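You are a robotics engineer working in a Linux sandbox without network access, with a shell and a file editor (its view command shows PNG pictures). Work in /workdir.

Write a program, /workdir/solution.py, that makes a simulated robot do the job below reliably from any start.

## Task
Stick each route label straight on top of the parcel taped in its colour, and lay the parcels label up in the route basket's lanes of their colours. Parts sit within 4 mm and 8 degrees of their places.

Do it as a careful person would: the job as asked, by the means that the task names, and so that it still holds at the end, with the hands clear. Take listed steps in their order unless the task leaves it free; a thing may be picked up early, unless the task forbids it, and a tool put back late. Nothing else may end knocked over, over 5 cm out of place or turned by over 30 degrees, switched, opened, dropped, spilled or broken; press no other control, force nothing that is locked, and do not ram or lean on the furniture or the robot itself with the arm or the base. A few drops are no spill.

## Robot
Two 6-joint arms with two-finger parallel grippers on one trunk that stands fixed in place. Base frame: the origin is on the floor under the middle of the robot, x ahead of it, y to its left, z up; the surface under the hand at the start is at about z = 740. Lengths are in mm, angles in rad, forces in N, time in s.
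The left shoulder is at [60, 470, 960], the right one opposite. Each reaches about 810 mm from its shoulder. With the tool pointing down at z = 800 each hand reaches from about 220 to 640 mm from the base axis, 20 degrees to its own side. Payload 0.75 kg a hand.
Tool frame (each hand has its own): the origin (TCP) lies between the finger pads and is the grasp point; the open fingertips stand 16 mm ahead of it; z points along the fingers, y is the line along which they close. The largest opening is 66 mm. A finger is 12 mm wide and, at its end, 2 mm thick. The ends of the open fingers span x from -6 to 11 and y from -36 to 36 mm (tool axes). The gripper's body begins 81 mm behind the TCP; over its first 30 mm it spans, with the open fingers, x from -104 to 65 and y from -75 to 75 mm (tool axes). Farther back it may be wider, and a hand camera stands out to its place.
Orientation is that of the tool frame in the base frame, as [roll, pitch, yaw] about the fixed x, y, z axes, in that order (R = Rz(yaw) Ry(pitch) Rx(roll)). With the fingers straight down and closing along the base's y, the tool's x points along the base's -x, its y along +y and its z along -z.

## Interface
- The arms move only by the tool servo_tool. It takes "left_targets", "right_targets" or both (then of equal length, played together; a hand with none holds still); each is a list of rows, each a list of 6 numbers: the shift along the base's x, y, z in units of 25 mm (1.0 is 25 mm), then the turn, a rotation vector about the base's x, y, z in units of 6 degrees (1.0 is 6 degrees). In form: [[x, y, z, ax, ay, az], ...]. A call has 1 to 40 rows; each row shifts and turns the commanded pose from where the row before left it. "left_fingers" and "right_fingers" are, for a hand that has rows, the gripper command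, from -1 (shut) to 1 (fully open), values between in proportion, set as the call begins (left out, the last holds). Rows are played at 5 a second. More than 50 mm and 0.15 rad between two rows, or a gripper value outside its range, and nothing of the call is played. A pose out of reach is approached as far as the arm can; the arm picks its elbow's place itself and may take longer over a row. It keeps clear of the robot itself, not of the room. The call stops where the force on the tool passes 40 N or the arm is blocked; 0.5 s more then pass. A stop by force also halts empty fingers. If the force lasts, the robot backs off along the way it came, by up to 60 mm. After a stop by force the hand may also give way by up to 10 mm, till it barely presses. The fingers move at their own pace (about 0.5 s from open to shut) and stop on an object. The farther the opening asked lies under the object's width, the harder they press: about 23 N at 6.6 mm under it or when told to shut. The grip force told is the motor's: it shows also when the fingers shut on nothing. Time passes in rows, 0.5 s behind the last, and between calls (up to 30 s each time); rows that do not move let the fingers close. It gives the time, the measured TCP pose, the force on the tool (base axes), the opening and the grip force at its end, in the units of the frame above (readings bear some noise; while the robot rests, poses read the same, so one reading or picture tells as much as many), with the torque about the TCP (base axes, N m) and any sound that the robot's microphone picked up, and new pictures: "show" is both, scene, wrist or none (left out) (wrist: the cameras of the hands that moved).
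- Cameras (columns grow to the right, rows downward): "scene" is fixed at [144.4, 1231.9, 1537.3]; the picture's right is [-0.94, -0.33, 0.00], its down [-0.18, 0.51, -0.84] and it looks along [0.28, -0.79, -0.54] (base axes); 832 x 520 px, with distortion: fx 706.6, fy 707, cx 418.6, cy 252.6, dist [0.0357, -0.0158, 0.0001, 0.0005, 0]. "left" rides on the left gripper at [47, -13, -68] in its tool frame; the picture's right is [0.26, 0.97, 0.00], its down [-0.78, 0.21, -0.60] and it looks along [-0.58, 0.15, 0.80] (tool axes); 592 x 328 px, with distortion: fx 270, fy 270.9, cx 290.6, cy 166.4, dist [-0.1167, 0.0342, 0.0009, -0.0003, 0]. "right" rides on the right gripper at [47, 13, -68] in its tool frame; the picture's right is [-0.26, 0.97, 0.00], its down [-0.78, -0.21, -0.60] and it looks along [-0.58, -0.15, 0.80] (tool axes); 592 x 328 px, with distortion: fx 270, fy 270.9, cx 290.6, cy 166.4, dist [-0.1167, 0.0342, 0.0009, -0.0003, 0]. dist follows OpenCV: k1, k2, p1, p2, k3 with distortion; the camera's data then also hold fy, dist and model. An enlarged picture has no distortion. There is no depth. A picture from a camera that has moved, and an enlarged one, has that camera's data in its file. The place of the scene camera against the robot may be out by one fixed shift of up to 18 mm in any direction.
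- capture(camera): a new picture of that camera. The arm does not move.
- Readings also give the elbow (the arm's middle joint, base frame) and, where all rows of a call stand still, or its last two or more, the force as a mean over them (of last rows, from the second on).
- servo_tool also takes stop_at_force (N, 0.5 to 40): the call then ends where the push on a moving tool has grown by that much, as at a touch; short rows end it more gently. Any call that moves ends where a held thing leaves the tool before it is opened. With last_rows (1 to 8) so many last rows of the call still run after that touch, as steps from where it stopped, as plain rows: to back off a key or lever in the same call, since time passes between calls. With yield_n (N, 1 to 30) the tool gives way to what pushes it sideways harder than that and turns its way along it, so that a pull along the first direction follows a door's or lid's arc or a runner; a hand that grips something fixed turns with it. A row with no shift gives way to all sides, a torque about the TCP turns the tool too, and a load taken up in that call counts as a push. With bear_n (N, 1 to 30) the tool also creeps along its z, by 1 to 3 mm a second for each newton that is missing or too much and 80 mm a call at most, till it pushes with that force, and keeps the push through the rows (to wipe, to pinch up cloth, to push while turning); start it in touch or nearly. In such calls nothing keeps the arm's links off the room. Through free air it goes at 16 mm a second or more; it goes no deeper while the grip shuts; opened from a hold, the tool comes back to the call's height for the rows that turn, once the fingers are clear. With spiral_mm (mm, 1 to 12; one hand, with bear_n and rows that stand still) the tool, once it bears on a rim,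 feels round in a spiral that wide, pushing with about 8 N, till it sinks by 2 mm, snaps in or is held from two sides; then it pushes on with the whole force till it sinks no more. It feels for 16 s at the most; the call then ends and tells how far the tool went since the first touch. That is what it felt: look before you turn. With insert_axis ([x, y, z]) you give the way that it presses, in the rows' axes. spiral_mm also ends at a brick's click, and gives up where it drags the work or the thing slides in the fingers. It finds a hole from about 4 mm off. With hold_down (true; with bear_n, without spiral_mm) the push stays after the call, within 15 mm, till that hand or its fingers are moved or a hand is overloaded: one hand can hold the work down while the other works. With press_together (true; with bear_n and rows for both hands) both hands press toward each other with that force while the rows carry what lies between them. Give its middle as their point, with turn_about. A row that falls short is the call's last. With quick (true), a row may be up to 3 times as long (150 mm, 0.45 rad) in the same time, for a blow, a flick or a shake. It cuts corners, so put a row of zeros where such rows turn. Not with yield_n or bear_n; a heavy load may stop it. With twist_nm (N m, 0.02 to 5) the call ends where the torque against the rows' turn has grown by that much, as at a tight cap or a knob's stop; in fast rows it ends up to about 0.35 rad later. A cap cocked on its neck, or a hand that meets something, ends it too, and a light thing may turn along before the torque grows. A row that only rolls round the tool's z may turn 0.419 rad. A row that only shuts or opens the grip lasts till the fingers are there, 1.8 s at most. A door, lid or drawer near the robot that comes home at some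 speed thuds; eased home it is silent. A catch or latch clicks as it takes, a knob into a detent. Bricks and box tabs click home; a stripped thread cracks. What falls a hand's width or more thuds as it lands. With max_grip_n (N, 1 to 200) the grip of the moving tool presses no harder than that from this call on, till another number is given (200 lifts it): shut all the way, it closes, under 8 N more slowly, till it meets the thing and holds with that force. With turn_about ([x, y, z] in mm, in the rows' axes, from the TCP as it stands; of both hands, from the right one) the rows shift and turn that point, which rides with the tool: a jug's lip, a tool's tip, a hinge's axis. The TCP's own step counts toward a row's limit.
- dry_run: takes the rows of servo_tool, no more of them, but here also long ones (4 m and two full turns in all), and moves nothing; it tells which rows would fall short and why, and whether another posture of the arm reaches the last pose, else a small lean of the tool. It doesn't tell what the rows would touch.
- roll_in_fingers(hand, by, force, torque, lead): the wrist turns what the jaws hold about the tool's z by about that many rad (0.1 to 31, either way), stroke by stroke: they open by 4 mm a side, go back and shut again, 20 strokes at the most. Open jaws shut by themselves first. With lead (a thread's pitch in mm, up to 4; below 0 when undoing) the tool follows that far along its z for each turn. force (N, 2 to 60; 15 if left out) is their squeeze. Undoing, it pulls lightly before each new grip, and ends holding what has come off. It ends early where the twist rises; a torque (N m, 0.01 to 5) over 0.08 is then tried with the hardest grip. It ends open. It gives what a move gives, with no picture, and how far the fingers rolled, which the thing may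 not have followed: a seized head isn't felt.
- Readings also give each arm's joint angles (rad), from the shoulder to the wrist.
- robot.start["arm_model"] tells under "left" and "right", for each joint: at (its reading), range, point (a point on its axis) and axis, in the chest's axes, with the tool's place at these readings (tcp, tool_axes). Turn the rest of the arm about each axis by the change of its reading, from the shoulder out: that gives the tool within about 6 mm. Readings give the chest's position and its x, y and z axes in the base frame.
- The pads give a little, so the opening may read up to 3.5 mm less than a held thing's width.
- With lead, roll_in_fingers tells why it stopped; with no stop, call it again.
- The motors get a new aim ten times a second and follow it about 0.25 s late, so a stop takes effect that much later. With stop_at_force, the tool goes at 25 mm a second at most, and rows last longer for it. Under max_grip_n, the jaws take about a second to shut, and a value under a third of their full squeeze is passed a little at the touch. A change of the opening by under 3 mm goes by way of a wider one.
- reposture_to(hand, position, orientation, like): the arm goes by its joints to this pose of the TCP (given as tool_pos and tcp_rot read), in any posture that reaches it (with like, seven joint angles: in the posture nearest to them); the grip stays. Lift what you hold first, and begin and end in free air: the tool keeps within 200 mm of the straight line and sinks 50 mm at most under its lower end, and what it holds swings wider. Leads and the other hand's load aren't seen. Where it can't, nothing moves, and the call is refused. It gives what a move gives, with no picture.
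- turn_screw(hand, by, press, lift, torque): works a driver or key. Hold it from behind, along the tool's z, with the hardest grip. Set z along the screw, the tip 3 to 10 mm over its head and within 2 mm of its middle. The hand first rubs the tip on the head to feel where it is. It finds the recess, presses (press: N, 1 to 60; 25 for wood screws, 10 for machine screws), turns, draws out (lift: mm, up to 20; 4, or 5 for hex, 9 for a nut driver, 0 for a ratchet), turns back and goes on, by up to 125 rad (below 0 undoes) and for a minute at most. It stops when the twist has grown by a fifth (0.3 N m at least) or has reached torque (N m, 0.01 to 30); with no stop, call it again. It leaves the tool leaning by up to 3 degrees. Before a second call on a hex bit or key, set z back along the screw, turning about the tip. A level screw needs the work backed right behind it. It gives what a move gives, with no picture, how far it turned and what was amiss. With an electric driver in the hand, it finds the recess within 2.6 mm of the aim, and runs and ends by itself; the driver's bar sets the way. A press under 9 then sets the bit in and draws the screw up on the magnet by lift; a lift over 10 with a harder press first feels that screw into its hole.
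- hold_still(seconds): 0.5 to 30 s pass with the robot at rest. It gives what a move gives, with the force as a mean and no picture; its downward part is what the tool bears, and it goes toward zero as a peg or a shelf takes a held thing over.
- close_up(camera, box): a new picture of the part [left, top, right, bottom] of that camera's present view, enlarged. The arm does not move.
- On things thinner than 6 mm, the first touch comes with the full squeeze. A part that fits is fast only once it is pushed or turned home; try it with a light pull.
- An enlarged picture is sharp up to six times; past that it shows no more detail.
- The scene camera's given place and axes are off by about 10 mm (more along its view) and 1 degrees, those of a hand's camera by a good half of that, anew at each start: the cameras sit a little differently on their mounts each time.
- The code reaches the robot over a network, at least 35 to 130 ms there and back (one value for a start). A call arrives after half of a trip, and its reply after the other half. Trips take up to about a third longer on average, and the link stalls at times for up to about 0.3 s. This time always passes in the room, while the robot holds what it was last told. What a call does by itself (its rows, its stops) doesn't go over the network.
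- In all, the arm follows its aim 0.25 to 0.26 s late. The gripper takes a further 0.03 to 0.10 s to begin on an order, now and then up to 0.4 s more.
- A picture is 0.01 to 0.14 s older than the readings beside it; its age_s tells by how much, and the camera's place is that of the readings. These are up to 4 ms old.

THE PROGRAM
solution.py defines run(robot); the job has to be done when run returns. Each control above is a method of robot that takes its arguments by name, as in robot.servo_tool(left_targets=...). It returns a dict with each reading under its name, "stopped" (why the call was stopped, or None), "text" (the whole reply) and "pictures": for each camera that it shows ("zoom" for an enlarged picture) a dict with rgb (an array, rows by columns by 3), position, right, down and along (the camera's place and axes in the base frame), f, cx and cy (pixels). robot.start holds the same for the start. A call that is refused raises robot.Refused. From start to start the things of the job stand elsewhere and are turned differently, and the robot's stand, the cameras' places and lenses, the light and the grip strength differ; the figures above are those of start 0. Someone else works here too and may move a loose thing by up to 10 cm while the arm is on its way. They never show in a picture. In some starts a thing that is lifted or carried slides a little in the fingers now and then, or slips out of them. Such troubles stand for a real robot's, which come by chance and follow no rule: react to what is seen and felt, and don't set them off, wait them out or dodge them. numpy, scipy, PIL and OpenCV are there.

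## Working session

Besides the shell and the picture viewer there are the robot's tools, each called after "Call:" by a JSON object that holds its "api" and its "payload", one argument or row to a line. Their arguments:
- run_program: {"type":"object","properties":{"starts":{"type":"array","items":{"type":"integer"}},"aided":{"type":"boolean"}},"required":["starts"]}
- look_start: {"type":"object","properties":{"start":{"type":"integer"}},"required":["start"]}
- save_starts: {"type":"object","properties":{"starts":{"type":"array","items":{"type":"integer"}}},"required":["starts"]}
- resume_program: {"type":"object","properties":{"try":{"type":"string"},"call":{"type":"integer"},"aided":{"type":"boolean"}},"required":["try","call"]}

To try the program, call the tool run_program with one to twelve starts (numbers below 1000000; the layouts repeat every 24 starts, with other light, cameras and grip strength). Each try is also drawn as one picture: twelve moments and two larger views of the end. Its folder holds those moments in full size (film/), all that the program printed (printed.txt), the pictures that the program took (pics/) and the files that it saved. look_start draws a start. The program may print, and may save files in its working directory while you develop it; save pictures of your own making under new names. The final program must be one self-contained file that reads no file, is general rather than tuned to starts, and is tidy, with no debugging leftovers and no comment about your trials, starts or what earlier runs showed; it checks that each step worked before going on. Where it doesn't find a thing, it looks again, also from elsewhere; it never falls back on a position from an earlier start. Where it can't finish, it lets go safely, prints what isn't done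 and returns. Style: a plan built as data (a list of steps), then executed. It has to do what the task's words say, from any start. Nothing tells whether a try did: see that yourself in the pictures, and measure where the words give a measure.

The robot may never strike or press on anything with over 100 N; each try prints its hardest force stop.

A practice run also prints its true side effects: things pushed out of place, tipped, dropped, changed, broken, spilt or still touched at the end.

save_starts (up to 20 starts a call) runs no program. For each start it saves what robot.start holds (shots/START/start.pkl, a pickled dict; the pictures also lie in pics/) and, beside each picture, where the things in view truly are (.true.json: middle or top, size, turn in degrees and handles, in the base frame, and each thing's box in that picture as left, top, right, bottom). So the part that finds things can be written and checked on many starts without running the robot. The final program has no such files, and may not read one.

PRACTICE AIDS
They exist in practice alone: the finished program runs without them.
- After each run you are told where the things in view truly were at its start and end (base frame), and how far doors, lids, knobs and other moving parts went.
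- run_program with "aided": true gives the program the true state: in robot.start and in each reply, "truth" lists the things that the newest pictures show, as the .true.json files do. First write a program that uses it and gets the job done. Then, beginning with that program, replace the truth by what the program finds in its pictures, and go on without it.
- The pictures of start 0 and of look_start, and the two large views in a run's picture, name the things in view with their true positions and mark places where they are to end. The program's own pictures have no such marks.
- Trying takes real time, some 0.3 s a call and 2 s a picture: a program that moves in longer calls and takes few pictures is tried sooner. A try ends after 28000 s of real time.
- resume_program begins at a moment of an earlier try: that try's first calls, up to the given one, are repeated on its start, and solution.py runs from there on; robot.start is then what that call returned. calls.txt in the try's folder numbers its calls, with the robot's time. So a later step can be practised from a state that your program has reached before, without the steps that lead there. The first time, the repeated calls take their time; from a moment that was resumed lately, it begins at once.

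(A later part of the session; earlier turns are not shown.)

Call:
{"api": "run_program", "payload": {
  "starts": [144,145,146,147,148,149,150,151,152,153,154,155],
  "aided": false
}}

```text
start 144: the program ran to its end; ended at 970 s after 717 calls; force stops 0; side effects: none; picture: runs/046_start144/film.png
truly, at the start (base frame, mm): route basket middle [578.0, 290.0, 787.0], turned -79.0 degrees; red-taped parcel middle [313.0, 69.0, 765.0], turned 88.0 degrees; red route label middle [560.0, -49.0, 815.0], turned -102.0 degrees; yellow-taped parcel middle [311.0, 530.0, 761.0], turned 43.0 degrees; yellow route label middle [522.0, -228.0, 815.0], turned -102.0 degrees; green-taped parcel middle [366.0, -174.0, 768.0], turned -104.0 degrees; green route label middle [573.0, 11.0, 815.0], turned -102.0 degrees; purple-taped parcel middle [341.0, 264.0, 763.0], turned 124.0 degrees; purple route label middle [535.0, -168.0, 815.0], turned -102.0 degrees; orange-taped parcel middle [344.0, 396.0, 766.0], turned -75.0 degrees; orange route label middle [548.0, -108.0, 815.0], turned -102.0 degrees; label dispenser middle [582.0, -115.0, 777.0], turned -102.0 degrees; track roller middle [525.0, -535.0, 762.0], turned 90.0 degrees
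truly, at the end (base frame, mm): route basket middle [578.0, 290.0, 787.0], turned -79.0 degrees; red-taped parcel middle [548.0, 435.0, 769.0], turned -79.0 degrees; red route label middle [548.0, 436.0, 794.0], turned -79.0 degrees; yellow-taped parcel middle [562.0, 362.0, 765.0], turned -79.0 degrees; yellow route label middle [562.0, 362.0, 786.0], turned -78.0 degrees; green-taped parcel middle [578.0, 290.0, 772.0], turned 101.0 degrees; green route label middle [577.0, 290.0, 800.0], turned -79.0 degrees; purple-taped parcel middle [591.0, 218.0, 767.0], turned 101.0 degrees; purple route label middle [591.0, 217.0, 790.0], turned -78.0 degrees; orange-taped parcel middle [605.0, 145.0, 770.0], turned -79.0 degrees; orange route label middle [605.0, 145.0, 797.0], turned -79.0 degrees; leaflet middle [807.0, 213.0, 873.0], turned -90.0 degrees; label dispenser middle [583.0, -115.0, 777.0], turned -102.0 degrees; track roller middle [525.0, -535.0, 762.0], turned 90.0 degrees; track roller middle [525.0, -578.0, 762.0], turned 90.0 degrees; brake roller middle [525.0, -615.0, 762.0], turned 90.0 degrees
truly, parts that move: brown folding box inner wall turns from 90 (shut) to 0 (open) degrees: -0 at the start, -0 to -0 on the way, -0 at the end; brown folding box wall top turns from 90 (shut) to 0 (open) degrees: -0 at the start, -0 to -0 on the way, -0 at the end; brown folding box left front ear turns from 90 (shut) to 0 (open) degrees: -0 at the start, -0 to -0 on the way, -0 at the end

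start 145: the program ran to its end; ended at 866 s after 643 calls; force stops 0; side effects: none; picture: runs/046_start145/film.png
truly, at the start (base frame, mm): route basket middle [527.0, 318.0, 787.0], turned -96.0 degrees; red-taped parcel middle [314.0, 186.0, 765.0], turned -110.0 degrees; red route label middle [491.0, -68.0, 815.0], turned -82.0 degrees; yellow-taped parcel middle [323.0, 559.0, 761.0], turned -48.0 degrees; yellow route label middle [518.0, -249.0, 815.0], turned -82.0 degrees; green-taped parcel middle [367.0, 1.0, 768.0], turned -130.0 degrees; green route label middle [483.0, -8.0, 815.0], turned -82.0 degrees; purple-taped parcel middle [320.0, 295.0, 763.0], turned -70.0 degrees; purple route label middle [509.0, -189.0, 815.0], turned -82.0 degrees; orange-taped parcel middle [316.0, 402.0, 766.0], turned -70.0 degrees; orange route label middle [500.0, -129.0, 815.0], turned -82.0 degrees; label dispenser middle [535.0, -124.0, 777.0], turned -82.0 degrees
truly, at the end (base frame, mm): route basket middle [527.0, 318.0, 787.0], turned -96.0 degrees; red-taped parcel middle [542.0, 465.0, 769.0], turned 84.0 degrees; red route label middle [542.0, 464.0, 794.0], turned -96.0 degrees; yellow-taped parcel middle [536.0, 392.0, 765.0], turned -97.0 degrees; yellow route label middle [535.0, 393.0, 786.0], turned -96.0 degrees; green-taped parcel middle [527.0, 318.0, 772.0], turned 83.0 degrees; green route label middle [527.0, 318.0, 800.0], turned -96.0 degrees; purple-taped parcel middle [518.0, 245.0, 767.0], turned -97.0 degrees; purple route label middle [517.0, 244.0, 790.0], turned -96.0 degrees; orange-taped parcel middle [512.0, 171.0, 770.0], turned -96.0 degrees; orange route label middle [511.0, 172.0, 797.0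], turned -96.0 degrees; leaflet middle [788.0, 240.0, 873.0], turned -86.0 degrees; label dispenser middle [537.0, -123.0, 777.0], turned -82.0 degrees; track roller middle [525.0, -535.0, 762.0], turned 90.0 degrees; track roller middle [525.0, -578.0, 762.0], turned 90.0 degrees; plaster box middle [505.0, 680.0, 751.0], turned 5.0 degrees
truly, parts that move: brown folding box inner wall turns from 90 (shut) to 0 (open) degrees: -0 at the start, -0 to -0 on the way, -0 at the end; brown folding box wall top turns from 90 (shut) to 0 (open) degrees: -0 at the start, -0 to -0 on the way, -0 at the end; brown folding box front wall turns from 90 (shut) to 0 (open) degrees: -0 at the start, -0 to -0 on the way, -0 at the end; brown folding box left front ear turns from 90 (shut) to 0 (open) degrees: -0 at the start, -0 to -0 on the way, -0 at the end

start 146: the program ran to its end; ended at 960 s after 730 calls; force stops 0; side effects: none; picture: runs/046_start146/film.png
truly, at the start (base frame, mm): route basket middle [561.0, 411.0, 787.0], turned 99.0 degrees; red-taped parcel middle [320.0, 277.0, 765.0], turned -62.0 degrees; red route label middle [520.0, -29.0, 815.0], turned -97.0 degrees; yellow-taped parcel middle [350.0, 611.0, 761.0], turned -23.0 degrees; yellow route label middle [499.0, -211.0, 815.0], turned -97.0 degrees; green-taped parcel middle [358.0, 72.0, 768.0], turned 112.0 degrees; green route label middle [527.0, 32.0, 815.0], turned -97.0 degrees; purple-taped parcel middle [542.0, 134.0, 763.0], turned -83.0 degrees; purple route label middle [506.0, -150.0, 815.0], turned -97.0 degrees; orange-taped parcel middle [375.0, 434.0, 766.0], turned 85.0 degrees; orange route label middle [513.0, -90.0, 815.0], turned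 -97.0 degrees; label dispenser middle [548.0, -94.0, 777.0], turned -97.0 degrees
truly, at the end (base frame, mm): route basket middle [561.0, 411.0, 787.0], turned 99.0 degrees; red-taped parcel middle [584.0, 264.0, 769.0], turned 99.0 degrees; red route label middle [583.0, 265.0, 794.0], turned 99.0 degrees; yellow-taped parcel middle [574.0, 339.0, 765.0], turned 99.0 degrees; yellow route label middle [575.0, 339.0, 786.0], turned 99.0 degrees; green-taped parcel middle [563.0, 412.0, 772.0], turned -82.0 degrees; green route label middle [563.0, 411.0, 800.0], turned 99.0 degrees; purple-taped parcel middle [552.0, 484.0, 767.0], turned 99.0 degrees; purple route label middle [552.0, 484.0, 790.0], turned 99.0 degrees; orange-taped parcel middle [539.0, 557.0, 770.0], turned 99.0 degrees; orange route label middle [538.0, 558.0, 797.0], turned 99.0 degrees; plaster box middle [505.0, 730.0, 751.0], turned 5.0 degrees; hand cream box middle [355.0, 730.0, 753.0], turned -5.0 degrees; track roller middle [525.0, -485.0, 762.0], turned 90.0 degrees; label dispenser middle [549.0, -94.0, 777.0], turned -97.0 degrees; track roller middle [525.0, -528.0, 762.0], turned 90.0 degrees
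truly, parts that move: brown folding box left front ear turns from 90 (shut) to 0 (open) degrees: -0 at the start, -0 to -0 on the way, -0 at the end; brown folding box left side turns from 90 (shut) to 0 (open) degrees: -0 at the start, -0 to -0 on the way, -0 at the end; brown folding box inner wall turns from 90 (shut) to 0 (open) degrees: -0 at the start, -0 to -0 on the way, -0 at the end; brown folding box wall top turns from 90 (shut) to 0 (open) degrees: -0 at the start, -0 to -0 on the way, -0 at the end; brown folding box right front ear turns from 90 (shut) to 0 (open) degrees: -0 at the start, -0 to -0 on the way, -0 at the end

start 147: the program ran to its end; ended at 915 s after 688 calls; force stops 0; side effects: none; picture: runs/046_start147/film.png
truly, at the start (base frame, mm): route basket middle [527.0, 320.0, 787.0], turned -82.0 degrees; red-taped parcel middle [344.0, 17.0, 765.0], turned -123.0 degrees; red route label middle [469.0, -34.0, 815.0], turned -87.0 degrees; yellow-taped parcel middle [336.0, 549.0, 761.0], turned 6.0 degrees; yellow route label middle [477.0, -217.0, 815.0], turned -87.0 degrees; green-taped parcel middle [367.0, -154.0, 768.0], turned -17.0 degrees; green route label middle [466.0, 27.0, 815.0], turned -87.0 degrees; purple-taped parcel middle [360.0, 333.0, 763.0], turned -168.0 degrees; purple route label middle [474.0, -156.0, 815.0], turned -87.0 degrees; orange-taped parcel middle [353.0, 196.0, 766.0], turned -150.0 degrees; orange route label middle [472.0, -95.0, 815.0], turned -87.0 degrees; label dispenser middle [507.0, -93.0, 777.0], turned -87.0 degrees
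truly, at the end (base frame, mm): route basket middle [527.0, 320.0, 787.0], turned -82.0 degrees; red-taped parcel middle [506.0, 466.0, 769.0], turned 97.0 degrees; red route label middle [506.0, 466.0, 794.0], turned -83.0 degrees; yellow-taped parcel middle [517.0, 394.0, 765.0], turned -83.0 degrees; yellow route label middle [517.0, 393.0, 786.0], turned -82.0 degrees; green-taped parcel middle [526.0, 321.0, 772.0], turned -82.0 degrees; green route label middle [526.0, 320.0, 800.0], turned -82.0 degrees; purple-taped parcel middle [535.0, 247.0, 767.0], turned 98.0 degrees; purple route label middle [535.0, 244.0, 790.0], turned -82.0 degrees; orange-taped parcel middle [546.0, 173.0, 770.0], turned 98.0 degrees; orange route label middle [545.0, 174.0, 797.0], turned -81.0 degrees; leaflet middle [771.0, 263.0, 873.0], turned -94.0 degrees; label dispenser middle [508.0, -93.0, 777.0], turned -88.0 degrees; track roller middle [525.0, -535.0, 762.0], turned 90.0 degrees; track roller middle [525.0, -578.0, 762.0], turned 90.0 degrees; plaster box middle [505.0, 680.0, 751.0], turned 5.0 degrees
truly, parts that move: brown folding box inner wall turns from 90 (shut) to 0 (open) degrees: -0 at the start, -0 to -0 on the way, -0 at the end; brown folding box wall top turns from 90 (shut) to 0 (open) degrees: -0 at the start, -0 to -0 on the way, -0 at the end; brown folding box left front ear turns from 90 (shut) to 0 (open) degrees: -0 at the start, -0 to -0 on the way, -0 at the end; brown folding box right front ear turns from 90 (shut) to 0 (open) degrees: -0 at the start, -0 to -0 on the way, -0 at the end

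start 148: the program ran to its end; ended at 1044 s after 765 calls; force stops 0; side effects: none; picture: runs/046_start148/film.png
truly, at the start (base frame, mm): route basket middle [559.0, 297.0, 787.0], turned 71.0 degrees; red-taped parcel middle [427.0, -5.0, 765.0], turned 95.0 degrees; red route label middle [560.0, -72.0, 815.0], turned -82.0 degrees; yellow-taped parcel middle [330.0, 439.0, 761.0], turned 143.0 degrees; yellow route label middle [585.0, -253.0, 815.0], turned -82.0 degrees; green-taped parcel middle [379.0, -200.0, 768.0], turned -84.0 degrees; green route label middle [552.0, -11.0, 815.0], turned -82.0 degrees; purple-taped parcel middle [318.0, 137.0, 763.0], turned -69.0 degrees; purple route label middle [577.0, -193.0, 815.0], turned -82.0 degrees; orange-taped parcel middle [335.0, 269.0, 766.0], turned -102.0 degrees; orange route label middle [569.0, -132.0, 815.0], turned -82.0 degrees; label dispenser middle [603.0, -127.0, 777.0], turned -82.0 degrees
truly, at the end (base frame, mm): route basket middle [559.0, 297.0, 787.0], turned 71.0 degrees; red-taped parcel middle [510.0, 158.0, 769.0], turned -109.0 degrees; red route label middle [511.0, 159.0, 794.0], turned 71.0 degrees; yellow-taped parcel middle [537.0, 225.0, 765.0], turned -109.0 degrees; yellow route label middle [537.0, 226.0, 786.0], turned 71.0 degrees; green-taped parcel middle [560.0, 298.0, 772.0], turned 70.0 degrees; green route label middle [561.0, 299.0, 800.0], turned 70.0 degrees; purple-taped parcel middle [584.0, 366.0, 767.0], turned 71.0 degrees; purple route label middle [584.0, 365.0, 790.0], turned 71.0 degrees; orange-taped parcel middle [611.0, 437.0, 770.0], turned -109.0 degrees; orange route label middle [611.0, 437.0, 797.0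], turned 71.0 degrees; leaflet middle [816.0, 98.0, 873.0], turned -91.0 degrees; plaster box middle [505.0, 580.0, 751.0], turned 5.0 degrees; label dispenser middle [605.0, -127.0, 777.0], turned -82.0 degrees; hand cream box middle [355.0, 580.0, 753.0], turned -4.0 degrees; track roller middle [525.0, -635.0, 762.0], turned 90.0 degrees
truly, parts that move: brown folding box inner wall turns from 90 (shut) to 0 (open) degrees: -0 at the start, -0 to -0 on the way, -0 at the end; brown folding box wall top turns from 90 (shut) to 0 (open) degrees: -0 at the start, -0 to -0 on the way, -0 at the end; brown folding box front wall turns from 90 (shut) to 0 (open) degrees: -0 at the start, -0 to -0 on the way, -0 at the end; brown folding box left front ear turns from 90 (shut) to 0 (open) degrees: -0 at the start, -0 to -0 on the way, -0 at the end

start 149: the program ran to its end; ended at 910 s after 666 calls; force stops 0; side effects: none; picture: runs/046_start149/film.png
truly, at the start (base frame, mm): route basket middle [611.0, 295.0, 787.0], turned -93.0 degrees; red-taped parcel middle [413.0, 140.0, 765.0], turned -81.0 degrees; red route label middle [444.0, -126.0, 815.0], turned -69.0 degrees; yellow-taped parcel middle [355.0, 507.0, 761.0], turned 163.0 degrees; yellow route label middle [511.0, -296.0, 815.0], turned -69.0 degrees; green-taped parcel middle [323.0, -21.0, 768.0], turned 13.0 degrees; green route label middle [422.0, -69.0, 815.0], turned -69.0 degrees; purple-taped parcel middle [435.0, 376.0, 763.0], turned 76.0 degrees; purple route label middle [489.0, -240.0, 815.0], turned -69.0 degrees; orange-taped parcel middle [377.0, 236.0, 766.0], turned -97.0 degrees; orange route label middle [466.0, -183.0, 815.0], turned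 -69.0 degrees; label dispenser middle [499.0, -170.0, 777.0], turned -69.0 degrees
truly, at the end (base frame, mm): route basket middle [611.0, 294.0, 787.0], turned -93.0 degrees; red-taped parcel middle [619.0, 443.0, 769.0], turned -92.0 degrees; red route label middle [619.0, 442.0, 794.0], turned -92.0 degrees; yellow-taped parcel middle [615.0, 368.0, 765.0], turned 87.0 degrees; yellow route label middle [616.0, 370.0, 786.0], turned -92.0 degrees; green-taped parcel middle [614.0, 294.0, 772.0], turned -93.0 degrees; green route label middle [613.0, 295.0, 800.0], turned -93.0 degrees; purple-taped parcel middle [608.0, 221.0, 767.0], turned -93.0 degrees; purple route label middle [609.0, 221.0, 790.0], turned -92.0 degrees; orange-taped parcel middle [604.0, 147.0, 770.0], turned 87.0 degrees; orange route label middle [602.0, 147.0, 797.0], turned -92.0 degrees; leaflet middle [824.0, 152.0, 873.0], turned -91.0 degrees; label dispenser middle [501.0, -169.0, 777.0], turned -69.0 degrees; plaster box middle [555.0, 630.0, 751.0], turned 5.0 degrees; track roller middle [575.0, -585.0, 762.0], turned 90.0 degrees; hand cream box middle [405.0, 630.0, 753.0], turned -5.0 degrees
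truly, parts that move: brown folding box inner wall turns from 90 (shut) to 0 (open) degrees: -0 at the start, -0 to -0 on the way, -0 at the end; brown folding box right front ear turns from 90 (shut) to 0 (open) degrees: -0 at the start, -0 to -0 on the way, -0 at the end; brown folding box wall top turns from 90 (shut) to 0 (open) degrees: -0 at the start, -0 to -0 on the way, -0 at the end; brown folding box left front ear turns from 90 (shut) to 0 (open) degrees: -0 at the start, -0 to -0 on the way, -0 at the end

start 150: the program ran to its end; ended at 918 s after 676 calls; force stops 0; side effects: none; picture: runs/046_start150/film.png
truly, at the start (base frame, mm): route basket middle [506.0, 315.0, 787.0], turned -94.0 degrees; red-taped parcel middle [340.0, 108.0, 765.0], turned -167.0 degrees; red route label middle [540.0, -55.0, 815.0], turned -107.0 degrees; yellow-taped parcel middle [332.0, 514.0, 761.0], turned -164.0 degrees; yellow route label middle [486.0, -230.0, 815.0], turned -107.0 degrees; green-taped parcel middle [386.0, -28.0, 768.0], turned -32.0 degrees; green route label middle [558.0, 3.0, 815.0], turned -107.0 degrees; purple-taped parcel middle [317.0, 234.0, 763.0], turned -120.0 degrees; purple route label middle [504.0, -172.0, 815.0], turned -107.0 degrees; orange-taped parcel middle [324.0, 378.0, 766.0], turned 71.0 degrees; orange route label middle [522.0, -114.0, 815.0], turned -107.0 degrees; label dispenser middle [556.0, -124.0, 777.0], turned -107.0 degrees
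truly, at the end (base frame, mm): route basket middle [506.0, 315.0, 787.0], turned -94.0 degrees; red-taped parcel middle [515.0, 462.0, 769.0], turned 87.0 degrees; red route label middle [515.0, 461.0, 794.0], turned -93.0 degrees; yellow-taped parcel middle [510.0, 389.0, 765.0], turned 87.0 degrees; yellow route label middle [510.0, 389.0, 786.0], turned -93.0 degrees; green-taped parcel middle [507.0, 316.0, 772.0], turned -94.0 degrees; green route label middle [507.0, 315.0, 800.0], turned -94.0 degrees; purple-taped parcel middle [500.0, 242.0, 767.0], turned 86.0 degrees; purple route label middle [501.0, 242.0, 790.0], turned -93.0 degrees; orange-taped parcel middle [497.0, 167.0, 770.0], turned -93.0 degrees; orange route label middle [497.0, 167.0, 797.0], turned -93.0 degrees; leaflet middle [781.0, 264.0, 873.0], turned -89.0 degrees; label dispenser middle [556.0, -124.0, 777.0], turned -107.0 degrees; track roller middle [525.0, -535.0, 762.0], turned 90.0 degrees; track roller middle [525.0, -578.0, 762.0], turned 90.0 degrees; plaster box middle [505.0, 680.0, 751.0], turned 5.0 degrees
truly, parts that move: brown folding box inner wall turns from 90 (shut) to 0 (open) degrees: -0 at the start, -0 to -0 on the way, -0 at the end; brown folding box wall top turns from 90 (shut) to 0 (open) degrees: -0 at the start, -0 to -0 on the way, -0 at the end; brown folding box left front ear turns from 90 (shut) to 0 (open) degrees: -0 at the start, -0 to -0 on the way, -0 at the end

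start 151: the program ran to its end; ended at 1069 s after 773 calls; force stops 0; side effects: none; picture: runs/046_start151/film.png
truly, at the start (base frame, mm): route basket middle [559.0, 351.0, 787.0], turned -87.0 degrees; red-taped parcel middle [373.0, 199.0, 765.0], turned -81.0 degrees; red route label middle [507.0, -50.0, 815.0], turned -94.0 degrees; yellow-taped parcel middle [346.0, 433.0, 761.0], turned -93.0 degrees; yellow route label middle [494.0, -232.0, 815.0], turned -94.0 degrees; green-taped parcel middle [374.0, -55.0, 768.0], turned -119.0 degrees; green route label middle [511.0, 11.0, 815.0], turned -94.0 degrees; purple-taped parcel middle [391.0, 315.0, 763.0], turned -73.0 degrees; purple route label middle [499.0, -171.0, 815.0], turned -94.0 degrees; orange-taped parcel middle [349.0, 85.0, 766.0], turned 91.0 degrees; orange route label middle [503.0, -110.0, 815.0], turned -94.0 degrees; label dispenser middle [538.0, -113.0, 777.0], turned -94.0 degrees; leaflet middle [787.0, 258.0, 873.0], turned -93.0 degrees
truly, at the end (base frame, mm): route basket middle [559.0, 351.0, 787.0], turned -87.0 degrees; red-taped parcel middle [551.0, 499.0, 769.0], turned -87.0 degrees; red route label middle [550.0, 499.0, 794.0], turned -87.0 degrees; yellow-taped parcel middle [556.0, 426.0, 765.0], turned 93.0 degrees; yellow route label middle [555.0, 425.0, 786.0], turned -87.0 degrees; green-taped parcel middle [560.0, 352.0, 772.0], turned 93.0 degrees; green route label middle [561.0, 351.0, 800.0], turned -87.0 degrees; purple-taped parcel middle [563.0, 277.0, 767.0], turned -87.0 degrees; purple route label middle [562.0, 277.0, 790.0], turned -87.0 degrees; orange-taped parcel middle [565.0, 204.0, 770.0], turned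 93.0 degrees; orange route label middle [565.0, 204.0, 797.0], turned -87.0 degrees; leaflet middle [787.0, 258.0, 873.0], turned -93.0 degrees; label dispenser middle [539.0, -113.0, 777.0], turned -94.0 degrees; track roller middle [525.0, -535.0, 762.0], turned 90.0 degrees; plaster box middle [505.0, 680.0, 751.0], turned 5.0 degrees; track roller middle [525.0, -578.0, 762.0], turned 90.0 degrees
truly, parts that move: brown folding box left front ear turns from 90 (shut) to 0 (open) degrees: -0 at the start, -0 to -0 on the way, -0 at the end; brown folding box left side turns from 90 (shut) to 0 (open) degrees: -0 at the start, -0 to -0 on the way, -0 at the end; brown folding box inner wall turns from 90 (shut) to 0 (open) degrees: -0 at the start, -0 to -0 on the way, -0 at the end; brown folding box wall top turns from 90 (shut) to 0 (open) degrees: -0 at the start, -0 to -0 on the way, -0 at the end

start 152: the program ran to its end; ended at 904 s after 681 calls; force stops 0; side effects: none; picture: runs/046_start152/film.png
truly, at the start (base frame, mm): route basket middle [571.0, 201.0, 787.0], turned -95.0 degrees; red-taped parcel middle [392.0, 76.0, 765.0], turned -72.0 degrees; red route label middle [538.0, -163.0, 815.0], turned -92.0 degrees; yellow-taped parcel middle [407.0, 449.0, 761.0], turned 22.0 degrees; yellow route label middle [533.0, -346.0, 815.0], turned -92.0 degrees; green-taped parcel middle [427.0, -85.0, 768.0], turned -9.0 degrees; green route label middle [540.0, -102.0, 815.0], turned -92.0 degrees; purple-taped parcel middle [397.0, 182.0, 763.0], turned -89.0 degrees; purple route label middle [534.0, -285.0, 815.0], turned -92.0 degrees; orange-taped parcel middle [324.0, 268.0, 766.0], turned -93.0 degrees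; orange route label middle [536.0, -224.0, 815.0], turned -92.0 degrees; label dispenser middle [571.0, -225.0, 777.0], turned -92.0 degrees
truly, at the end (base frame, mm): route basket middle [571.0, 201.0, 787.0], turned -95.0 degrees; red-taped parcel middle [585.0, 349.0, 769.0], turned -95.0 degrees; red route label middle [585.0, 349.0, 794.0], turned -95.0 degrees; yellow-taped parcel middle [578.0, 275.0, 765.0], turned -95.0 degrees; yellow route label middle [578.0, 276.0, 786.0], turned -95.0 degrees; green-taped parcel middle [573.0, 201.0, 772.0], turned -95.0 degrees; green route label middle [572.0, 202.0, 800.0], turned -95.0 degrees; purple-taped parcel middle [566.0, 127.0, 767.0], turned -95.0 degrees; purple route label middle [566.0, 128.0, 790.0], turned -95.0 degrees; orange-taped parcel middle [558.0, 53.0, 770.0], turned 85.0 degrees; orange route label middle [557.0, 53.0, 797.0], turned -94.0 degrees; leaflet middle [800.0, 36.0, 873.0], turned -89.0 degrees; label dispenser middle [573.0, -225.0, 777.0], turned -92.0 degrees; plaster box middle [505.0, 580.0, 751.0], turned 5.0 degrees; track roller middle [525.0, -635.0, 762.0], turned 90.0 degrees
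truly, parts that move: brown folding box inner wall turns from 90 (shut) to 0 (open) degrees: -0 at the start, -0 to -0 on the way, -0 at the end; brown folding box wall top turns from 90 (shut) to 0 (open) degrees: -0 at the start, -0 to -0 on the way, -0 at the end; brown folding box front wall turns from 90 (shut) to 0 (open) degrees: -0 at the start, -0 to -0 on the way, -0 at the end; brown folding box left front ear turns from 90 (shut) to 0 (open) degrees: -0 at the start, -0 to -0 on the way, -0 at the end

start 153: the program ran to its end; ended at 958 s after 681 calls; force stops 0; side effects: none; picture: runs/046_start153/film.png
truly, at the start (base frame, mm): route basket middle [608.0, 366.0, 787.0], turned -107.0 degrees; red-taped parcel middle [383.0, -20.0, 765.0], turned 3.0 degrees; red route label middle [517.0, -18.0, 815.0], turned -107.0 degrees; yellow-taped parcel middle [425.0, 573.0, 761.0], turned -6.0 degrees; yellow route label middle [463.0, -192.0, 815.0], turned -107.0 degrees; green-taped parcel middle [346.0, 166.0, 768.0], turned 31.0 degrees; green route label middle [535.0, 41.0, 815.0], turned -107.0 degrees; purple-taped parcel middle [420.0, 306.0, 763.0], turned 11.0 degrees; purple route label middle [481.0, -134.0, 815.0], turned -107.0 degrees; orange-taped parcel middle [387.0, 431.0, 766.0], turned -107.0 degrees; orange route label middle [499.0, -76.0, 815.0], turned -107.0 degrees; track roller middle [575.0, -657.0, 762.0], turned 90.0 degrees; track roller middle [575.0, -614.0, 762.0], turned 90.0 degrees; brake roller middle [575.0, -565.0, 762.0], turned 90.0 degrees; roller rest middle [575.0, -568.0, 746.0], turned -90.0 degrees; track roller middle [575.0, -528.0, 762.0], turned 90.0 degrees
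truly, at the end (base frame, mm): route basket middle [608.0, 366.0, 787.0], turned -107.0 degrees; red-taped parcel middle [649.0, 508.0, 769.0], turned -107.0 degrees; red route label middle [648.0, 508.0, 794.0], turned -107.0 degrees; yellow-taped parcel middle [628.0, 437.0, 765.0], turned -107.0 degrees; yellow route label middle [628.0, 436.0, 786.0], turned -106.0 degrees; green-taped parcel middle [608.0, 366.0, 772.0], turned -107.0 degrees; green route label middle [608.0, 367.0, 800.0], turned -106.0 degrees; purple-taped parcel middle [586.0, 296.0, 767.0], turned -107.0 degrees; purple route label middle [585.0, 294.0, 790.0], turned -107.0 degrees; orange-taped parcel middle [566.0, 225.0, 770.0], turned 73.0 degrees; orange route label middle [565.0, 224.0, 797.0], turned -107.0 degrees; leaflet middle [869.0, 250.0, 873.0], turned -90.0 degrees; label dispenser middle [533.0, -86.0, 777.0], turned -107.0 degrees; track roller middle [575.0, -485.0, 762.0], turned 90.0 degrees; track roller middle [575.0, -528.0, 762.0], turned 90.0 degrees; brake roller middle [575.0, -565.0, 762.0], turned 90.0 degrees
truly, parts that move: brown folding box left front ear turns from 90 (shut) to 0 (open) degrees: -0 at the start, -0 to -0 on the way, -0 at the end; brown folding box inner wall turns from 90 (shut) to 0 (open) degrees: -0 at the start, -0 to -0 on the way, -0 at the end; brown folding box wall top turns from 90 (shut) to 0 (open) degrees: -0 at the start, -0 to -0 on the way, -0 at the end; brown folding box front wall turns from 90 (shut) to 0 (open) degrees: -0 at the start, -0 to -0 on the way, -0 at the end

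start 154: the program ran to its end; ended at 1032 s after 743 calls; force stops 0; side effects: none; picture: runs/046_start154/film.png
truly, at the start (base frame, mm): route basket middle [550.0, 348.0, 787.0], turned 82.0 degrees; red-taped parcel middle [318.0, -60.0, 765.0], turned -84.0 degrees; red route label middle [558.0, -23.0, 815.0], turned -100.0 degrees; yellow-taped parcel middle [354.0, 481.0, 761.0], turned -56.0 degrees; yellow route label middle [527.0, -203.0, 815.0], turned -100.0 degrees; green-taped parcel middle [335.0, 53.0, 768.0], turned -174.0 degrees; green route label middle [569.0, 37.0, 815.0], turned -100.0 degrees; purple-taped parcel middle [341.0, 185.0, 763.0], turned -10.0 degrees; purple route label middle [537.0, -143.0, 815.0], turned -100.0 degrees; orange-taped parcel middle [315.0, 304.0, 766.0], turned -91.0 degrees; orange route label middle [548.0, -83.0, 815.0], turned -100.0 degrees; label dispenser middle [582.0, -89.0, 777.0], turned -100.0 degrees
truly, at the end (base frame, mm): route basket middle [550.0, 348.0, 787.0], turned 82.0 degrees; red-taped parcel middle [531.0, 202.0, 769.0], turned -98.0 degrees; red route label middle [532.0, 201.0, 794.0], turned 83.0 degrees; yellow-taped parcel middle [539.0, 276.0, 765.0], turned 82.0 degrees; yellow route label middle [540.0, 276.0, 786.0], turned 82.0 degrees; green-taped parcel middle [551.0, 347.0, 772.0], turned -98.0 degrees; green route label middle [550.0, 349.0, 800.0], turned 82.0 degrees; purple-taped parcel middle [561.0, 422.0, 767.0], turned 82.0 degrees; purple route label middle [560.0, 422.0, 790.0], turned 82.0 degrees; orange-taped parcel middle [571.0, 495.0, 770.0], turned -98.0 degrees; orange route label middle [571.0, 495.0, 797.0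], turned 82.0 degrees; leaflet middle [801.0, 179.0, 873.0], turned -87.0 degrees; track roller middle [525.0, -485.0, 762.0], turned 90.0 degrees; track roller middle [525.0, -528.0, 762.0], turned 90.0 degrees; label dispenser middle [583.0, -89.0, 777.0], turned -100.0 degrees; roller rest middle [525.0, -568.0, 746.0], turned -90.0 degrees
truly, parts that move: brown folding box left front ear turns from 90 (shut) to 0 (open) degrees: -0 at the start, -0 to -0 on the way, -0 at the end; brown folding box left side turns from 90 (shut) to 0 (open) degrees: -0 at the start, -0 to -0 on the way, -0 at the end; brown folding box inner wall turns from 90 (shut) to 0 (open) degrees: -0 at the start, -0 to -0 on the way, -0 at the end; brown folding box wall top turns from 90 (shut) to 0 (open) degrees: -0 at the start, -0 to -0 on the way, -0 at the end

start 155: the program ran to its end; ended at 1080 s after 811 calls; force stops 0; side effects: none; picture: runs/046_start155/film.png
truly, at the start (base frame, mm): route basket middle [573.0, 210.0, 787.0], turned 92.0 degrees; red-taped parcel middle [387.0, -98.0, 765.0], turned 92.0 degrees; red route label middle [567.0, -123.0, 815.0], turned -73.0 degrees; yellow-taped parcel middle [362.0, 463.0, 761.0], turned -41.0 degrees; yellow route label middle [620.0, -298.0, 815.0], turned -73.0 degrees; green-taped parcel middle [393.0, 28.0, 768.0], turned 84.0 degrees; green route label middle [550.0, -65.0, 815.0], turned -73.0 degrees; purple-taped parcel middle [404.0, 190.0, 763.0], turned -90.0 degrees; purple route label middle [602.0, -240.0, 815.0], turned -73.0 degrees; orange-taped parcel middle [356.0, 284.0, 766.0], turned -74.0 degrees; orange route label middle [585.0, -181.0, 815.0], turned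 -73.0 degrees; label dispenser middle [618.0, -171.0, 777.0], turned -73.0 degrees
truly, at the end (base frame, mm): route basket middle [573.0, 210.0, 787.0], turned 92.0 degrees; red-taped parcel middle [579.0, 63.0, 769.0], turned -88.0 degrees; red route label middle [579.0, 64.0, 794.0], turned 92.0 degrees; yellow-taped parcel middle [576.0, 135.0, 765.0], turned 91.0 degrees; yellow route label middle [576.0, 137.0, 786.0], turned 90.0 degrees; green-taped parcel middle [573.0, 210.0, 772.0], turned 92.0 degrees; green route label middle [573.0, 211.0, 800.0], turned 92.0 degrees; purple-taped parcel middle [570.0, 284.0, 767.0], turned 92.0 degrees; purple route label middle [570.0, 285.0, 790.0], turned 91.0 degrees; orange-taped parcel middle [569.0, 358.0, 770.0], turned 92.0 degrees; orange route label middle [570.0, 360.0, 797.0], turned 91.0 degrees; label dispenser middle [621.0, -170.0, 777.0], turned -74.0 degrees; leaflet middle [851.0, 85.0, 873.0], turned -86.0 degrees; track roller middle [575.0, -585.0, 762.0], turned 90.0 degrees
truly, parts that move: brown folding box inner wall turns from 90 (shut) to 0 (open) degrees: -0 at the start, -0 to -0 on the way, -0 at the end; brown folding box wall top turns from 90 (shut) to 0 (open) degrees: -0 at the start, -0 to -0 on the way, -0 at the end; brown folding box left front ear turns from 90 (shut) to 0 (open) degrees: -0 at the start, -0 to -0 on the way, -0 at the end
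```

```bash
cd /workdir; cat dev/meas.py; cp solution.py tmp/solution_046.py; python3 dev/meas.py <<E
144; 578 290 -79; 548 435 769 -79 548 436 794 -79; 562 362 765 -79 562 362 786 -78; 578 290 772 101 577 290 800 -79; 591 218 767 101 591 217 790 -78; 605 145 770 -79 605 145 797 -79
145; 527 318 -96; 542 465 769 84 542 464 794 -96; 536 392 765 -97 535 393 786 -96; 527 318 772 83 527 318 800 -96; 518 245 767 -97 517 244 790 -96; 512 171 770 -96 511 172 797 -96
146; 561 411 99; 584 264 769 99 583 265 794 99; 574 339 765 99 575 339 786 99; 563 412 772 -82 563 411 800 99; 552 484 767 99 552 484 790 99; 539 557 770 99 538 558 797 99
147; 527 320 -82; 506 466 769 97 506 466 794 -83; 517 394 765 -83 517 393 786 -82; 526 321 772 -82 526 320 800 -82; 535 247 767 98 535 244 790 -82; 546 173 770 98 545 174 797 -81
148; 559 297 71; 510 158 769 -109 511 159 794 71; 537 225 765 -109 537 226 786 71; 560 298 772 70 561 299 800 70; 584 366 767 71 584 365 790 71; 611 437 770 -109 611 437 797 71
149; 611 294 -93; 619 443 769 -92 619 442 794 -92; 615 368 765 87 616 370 786 -92; 614 294 772 -93 613 295 800 -93; 608 221 767 -93 609 221 790 -92; 604 147 770 87 602 147 797 -92
150; 506 315 -94; 515 462 769 87 515 461 794 -93; 510 389 765 87 510 389 786 -93; 507 316 772 -94 507 315 800 -94; 500 242 767 86 501 242 790 -93; 497 167 770 -93 497 167 797 -93
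151; 559 351 -87; 551 499 769 -87 550 499 794 -87; 556 426 765 93 555 425 786 -87; 560 352 772 93 561 351 800 -87; 563 277 767 -87 562 277 790 -87; 565 204 770 93 565 204 797 -87
152; 571 201 -95; 585 349 769 -95 585 349 794 -95; 578 275 765 -95 578 276 786 -95; 573 201 772 -95 572 202 800 -95; 566 127 767 -95 566 128 790 -95; 558 53 770 85 557 53 797 -94
153; 608 366 -107; 649 508 769 -107 648 508 794 -107; 628 437 765 -107 628 436 786 -106; 608 366 772 -107 608 367 800 -106; 586 296 767 -107 585 294 790 -107; 566 225 770 73 565 224 797 -107
154; 550 348 82; 531 202 769 -98 532 201 794 83; 539 276 765 82 540 276 786 82; 551 347 772 -98 550 349 800 82; 561 422 767 82 560 422 790 82; 571 495 770 -98 571 495 797 82
155; 573 210 92; 579 63 769 -88 579 64 794 92; 576 135 765 91 576 137 786 90; 573 210 772 92 573 211 800 92; 570 284 767 92 570 285 790 91; 569 358 770 92 570 360 797 91
E
for d in runs/046_*; do echo $d $(cat $d/printed.txt | wc -c); done; ls runs/046_start147 runs/046_start147/film
```

```text
"stdin: per start one line: start; basket x y yaw; then 5 x (parcel x y z yaw label x y z yaw)"
import sys,numpy as np
H=dict(red=50,yel=42,gre=56,pur=46,ora=53)
w=lambda a:(a+90)%180-90
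for l in sys.stdin:
    if not l.strip(): continue
    v=np.array(l.replace(';',' ').split(),float); s,b,r=int(v[0]),v[1:4],v[4:].reshape(5,8)
    a=np.radians(b[2]+90); ex=np.array([np.cos(a),np.sin(a)]); ey=np.array([-np.sin(a),np.cos(a)])
    out=[];wl=wp=wa=0
    for k,(c,p) in enumerate(zip(H,r)):
        d=p[:2]-b[:2]-ey*(2-k)*74; dl=np.hypot(*(p[4:6]-p[:2])); dz=p[6]-p[2]-H[c]/2; z=p[2]-H[c]/2-744
        wl=max(wl,dl); wp=max(wp,np.hypot(*d)); wa=max(wa,abs(w(p[7]-p[3])),abs(w(p[3]-b[2])))
        out.append(f'{c} L{dl:.1f}/{dz:+.1f} P{d@ex:+.1f},{d@ey:+.1f},{z:+.1f}')
    print(s,f'label<={wl:.1f} lane<={wp:.1f} turn<={wa:.0f} |',' '.join(out))
144 label<=1.0 lane<=2.0 turn<=1 | red L1.0/+0.0 P-1.8,+0.1,+0.0 yel L0.0/+0.0 P-2.0,-0.3,+0.0 gre L1.0/+0.0 P+0.0,+0.0,+0.0 pur L1.0/+0.0 P-1.0,+0.8,+0.0 ora L0.0/+0.5 P-1.2,+0.5,-0.5
145 label<=1.4 lane<=1.4 turn<=1 | red L1.0/+0.0 P-0.4,-0.2,+0.0 yel L1.4/+0.0 P+1.2,+0.5,+0.0 gre L0.0/+0.0 P+0.0,+0.0,+0.0 pur L1.4/+0.0 P-1.3,+0.5,+0.0 ora L1.4/+0.5 P+0.4,+0.2,-0.5
146 label<=1.4 lane<=2.6 turn<=1 | red L1.4/+0.0 P+0.3,+0.8,+0.0 yel L1.0/+0.0 P-1.6,-0.9,+0.0 gre L1.0/+0.0 P-2.1,-0.7,+0.0 pur L0.0/+0.0 P-2.5,+0.5,+0.0 ora L1.4/+0.5 P-1.1,+0.4,-0.5
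147 label<=3.0 lane<=2.3 turn<=1 | red L0.0/+0.0 P-0.5,-0.5,+0.0 yel L1.0/+0.0 P+0.4,+0.7,+0.0 gre L1.0/+0.0 P-0.9,+1.1,+0.0 pur L3.0/+0.0 P-2.2,+0.6,+0.0 ora L1.4/+0.5 P-1.6,-0.2,-0.5
148 label<=1.4 lane<=3.8 turn<=1 | red L1.4/+0.0 P+1.1,-0.6,+0.0 yel L1.0/+0.0 P-2.6,+1.2,+0.0 gre L1.4/+0.0 P-0.6,-1.3,+0.0 pur L1.0/+0.0 P-1.2,+0.6,+0.0 ora L0.0/+0.5 P-3.6,-1.3,-0.5
149 label<=2.2 lane<=3.0 turn<=1 | red L1.0/+0.0 P+0.2,+1.2,+0.0 yel L2.2/+0.0 P+0.1,+0.1,+0.0 gre L1.4/+0.0 P+3.0,+0.2,+0.0 pur L1.0/+0.0 P+0.8,+0.9,+0.0 ora L2.0/+0.5 P+0.7,+0.8,-0.5
150 label<=1.0 lane<=1.5 turn<=1 | red L1.0/+0.0 P-1.3,-0.7,+0.0 yel L0.0/+0.0 P-1.2,+0.1,+0.0 gre L1.0/+0.0 P+0.9,+1.1,+0.0 pur L1.0/+0.0 P-0.9,+0.8,+0.0 ora L0.0/+0.5 P+1.3,-0.3,-0.5
151 label<=1.4 lane<=1.9 turn<=0 | red L1.0/+0.0 P-0.2,+0.2,+0.0 yel L1.4/+0.0 P+0.9,+1.1,+0.0 gre L1.4/+0.0 P+1.1,+0.9,+0.0 pur L1.0/+0.0 P+0.1,-0.1,+0.0 ora L0.0/+0.5 P-1.7,+0.9,-0.5
152 label<=1.4 lane<=2.0 turn<=1 | red L0.0/+0.0 P+1.0,+0.7,+0.0 yel L1.0/+0.0 P+0.5,+0.3,+0.0 gre L1.4/+0.0 P+2.0,+0.2,+0.0 pur L1.0/+0.0 P+1.5,-0.2,+0.0 ora L1.0/+0.5 P-0.1,-0.6,-0.5
153 label<=2.2 lane<=2.3 turn<=1 | red L1.0/+0.0 P-2.3,-0.2,+0.0 yel L1.0/+0.0 P-1.6,-0.3,+0.0 gre L1.0/+0.0 P+0.0,+0.0,+0.0 pur L2.2/+0.0 P-0.6,+0.6,+0.0 ora L1.4/+0.5 P+1.1,+0.9,-0.5
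154 label<=2.2 lane<=1.7 turn<=1 | red L1.4/+0.0 P-1.5,-0.8,+0.0 yel L1.0/+0.0 P+0.9,-1.2,+0.0 gre L2.2/+0.0 P-1.1,+0.9,+0.0 pur L1.0/+0.0 P-0.6,-0.8,+0.0 ora L0.0/+0.5 P-0.3,-0.5,-0.5
155 label<=2.2 lane<=1.2 turn<=1 | red L1.0/+0.0 P-0.9,-0.9,+0.0 yel L2.0/+0.0 P-0.4,+1.1,+0.0 gre L1.0/+0.0 P+0.0,+0.0,+0.0 pur L1.0/+0.0 P+0.4,-0.1,+0.0 ora L2.2/+0.5 P-1.2,-0.0,-0.5
runs/046_start144 0
runs/046_start145 0
runs/046_start146 0
runs/046_start147 0
runs/046_start148 0
runs/046_start149 0
runs/046_start150 0
runs/046_start151 0
runs/046_start152 0
runs/046_start153 0
runs/046_start154 0
runs/046_start155 0
runs/046_start147:
calls.txt
film
film.png
pics
printed.txt
solution.py

runs/046_start147/film:
00_0s.png
01_59s.png
02_98s.png
03_138s.png
04_197s.png
05_273s.png
06_340s.png
07_470s.png
08_571s.png
09_705s.png
10_819s.png
11_915s.png
```

View /workdir/runs/046_start147/film.png

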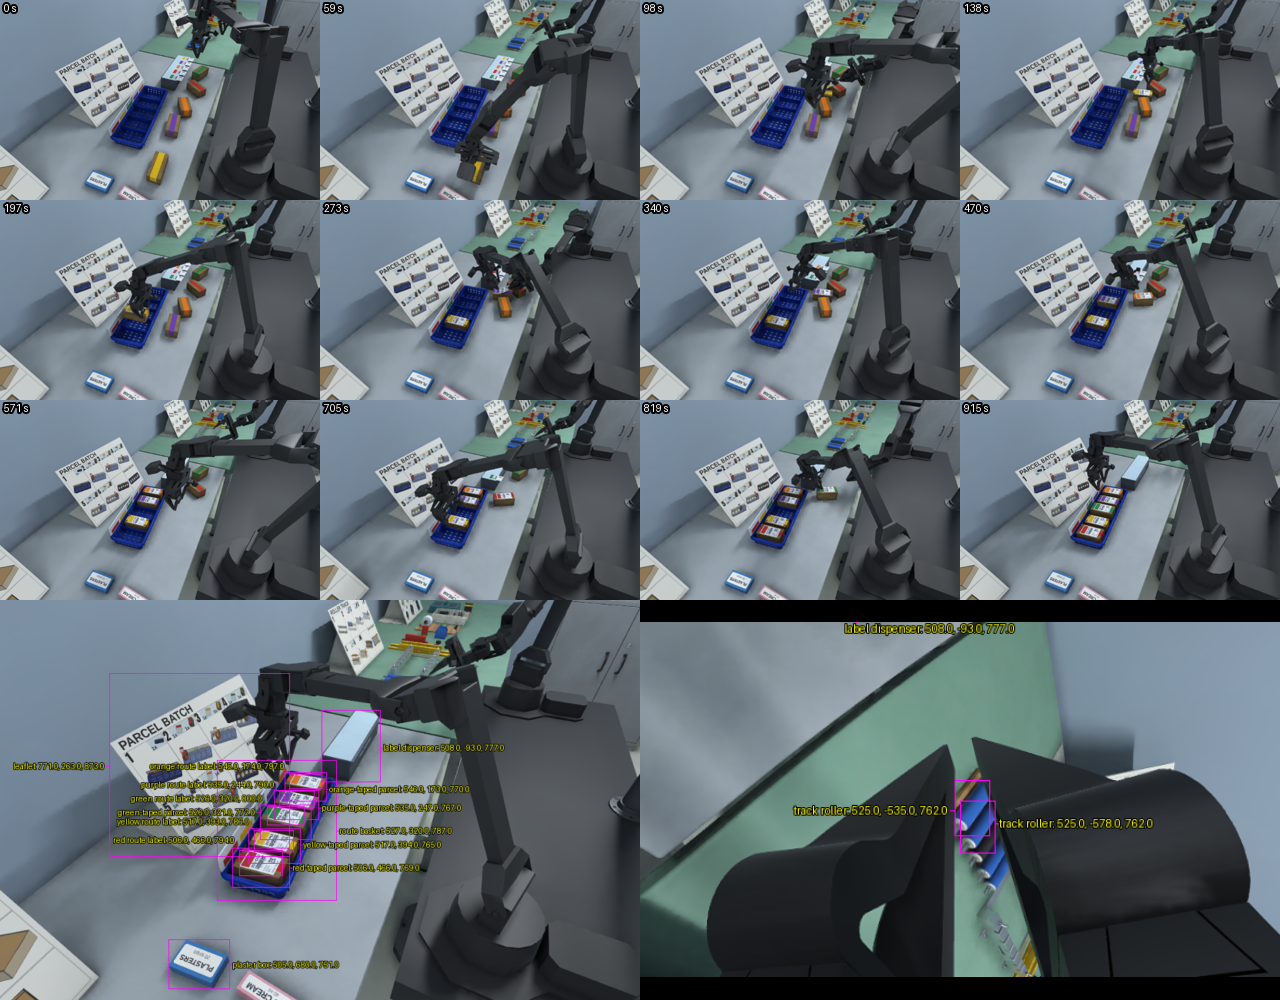

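```bash
cd /workdir; head -c 1500 runs/046_start148/calls.txt; echo; echo ...; cat runs/046_*/calls.txt | sed -E 's/[-0-9.]+/#/g' | cut -c1-200 | sort | uniq -c | sort -rn | head -30; ls runs/046_start148/pics | head; ls runs/046_start148/pics | wc -l; ls shots | head -40
```

```text
1 0.1 s capture
2 0.4 s capture
3 0.8 s capture
4 8.4 s reposture_to
5 9.2 s servo_tool
6 12.5 s reposture_to
7 13.3 s servo_tool
8 13.4 s close_up
9 20.2 s servo_tool
10 20.2 s capture
11 25.2 s servo_tool
12 25.3 s capture
13 53.7 s capture
14 58.0 s servo_tool
15 63.5 s servo_tool
16 63.5 s capture
17 64.7 s servo_tool
18 65.9 s servo_tool
19 66.6 s servo_tool
20 66.7 s capture
21 69.0 s servo_tool
22 70.5 s servo_tool
23 71.9 s servo_tool
24 73.0 s servo_tool
25 76.7 s servo_tool
26 77.4 s servo_tool
27 78.2 s servo_tool
28 79.0 s servo_tool
29 79.0 s capture
30 80.3 s servo_tool
31 81.1 s servo_tool
32 81.1 s capture
33 82.1 s servo_tool
34 82.9 s servo_tool
35 82.9 s capture
36 84.5 s servo_tool
37 84.6 s capture
38 85.8 s servo_tool
39 87.6 s servo_tool
40 89.0 s servo_tool
41 89.0 s capture
42 93.6 s servo_tool
43 94.5 s servo_tool
44 98.0 s reposture_to
45 99.0 s servo_tool
46 99.8 s servo_tool
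47 99.8 s capture
48 101.7 s servo_tool
49 102.5 s servo_tool
50 102.5 s capture
51 103.8 s servo_tool
52 104.5 s servo_tool
53 104.6 s capture
54 106.0 s servo_tool
55 108.6 s servo_tool
56 108.7 s capture
57 109.5 s servo_tool
58 110.5 s servo_tool
59 114.9 s servo_tool
60 116.1 s servo_tool
61 117.0 s servo_tool
62 117.1 s capture
63 118.5 s servo_tool
64 123.1 s servo_tool
65 123.9 s servo_tool
66 123.9 s capture
67 125.6 s servo_tool
68 125.7 s capture
69 127.7 s servo_tool
70 127.8 s capture
71 128.6 s servo_tool
72 128.7 s capture
73 129.8 s servo_tool
74 130.9 s servo_
...
   6217 # # s servo_tool
   2190 # # s capture
    128 # # s reposture_to
     18 # # s close_up
000_left.json
000_left.png
000_right.json
000_right.png
000_scene.json
000_scene.png
001_left.json
001_left.png
002_right.json
002_right.png
368
0
1
10
11
12
13
14
15
16
17
18
19
2
20
21
22
23
3
4
5
6
7
8
9
```

Call:
{"api": "save_starts", "payload": {
  "starts": [148,149]
}}

```text
shots/148: start.pkl, pics/000_scene.true.json, pics/000_right.true.json, pics/000_left.true.json
shots/149: start.pkl, pics/000_scene.true.json, pics/000_right.true.json, pics/000_left.true.json
```

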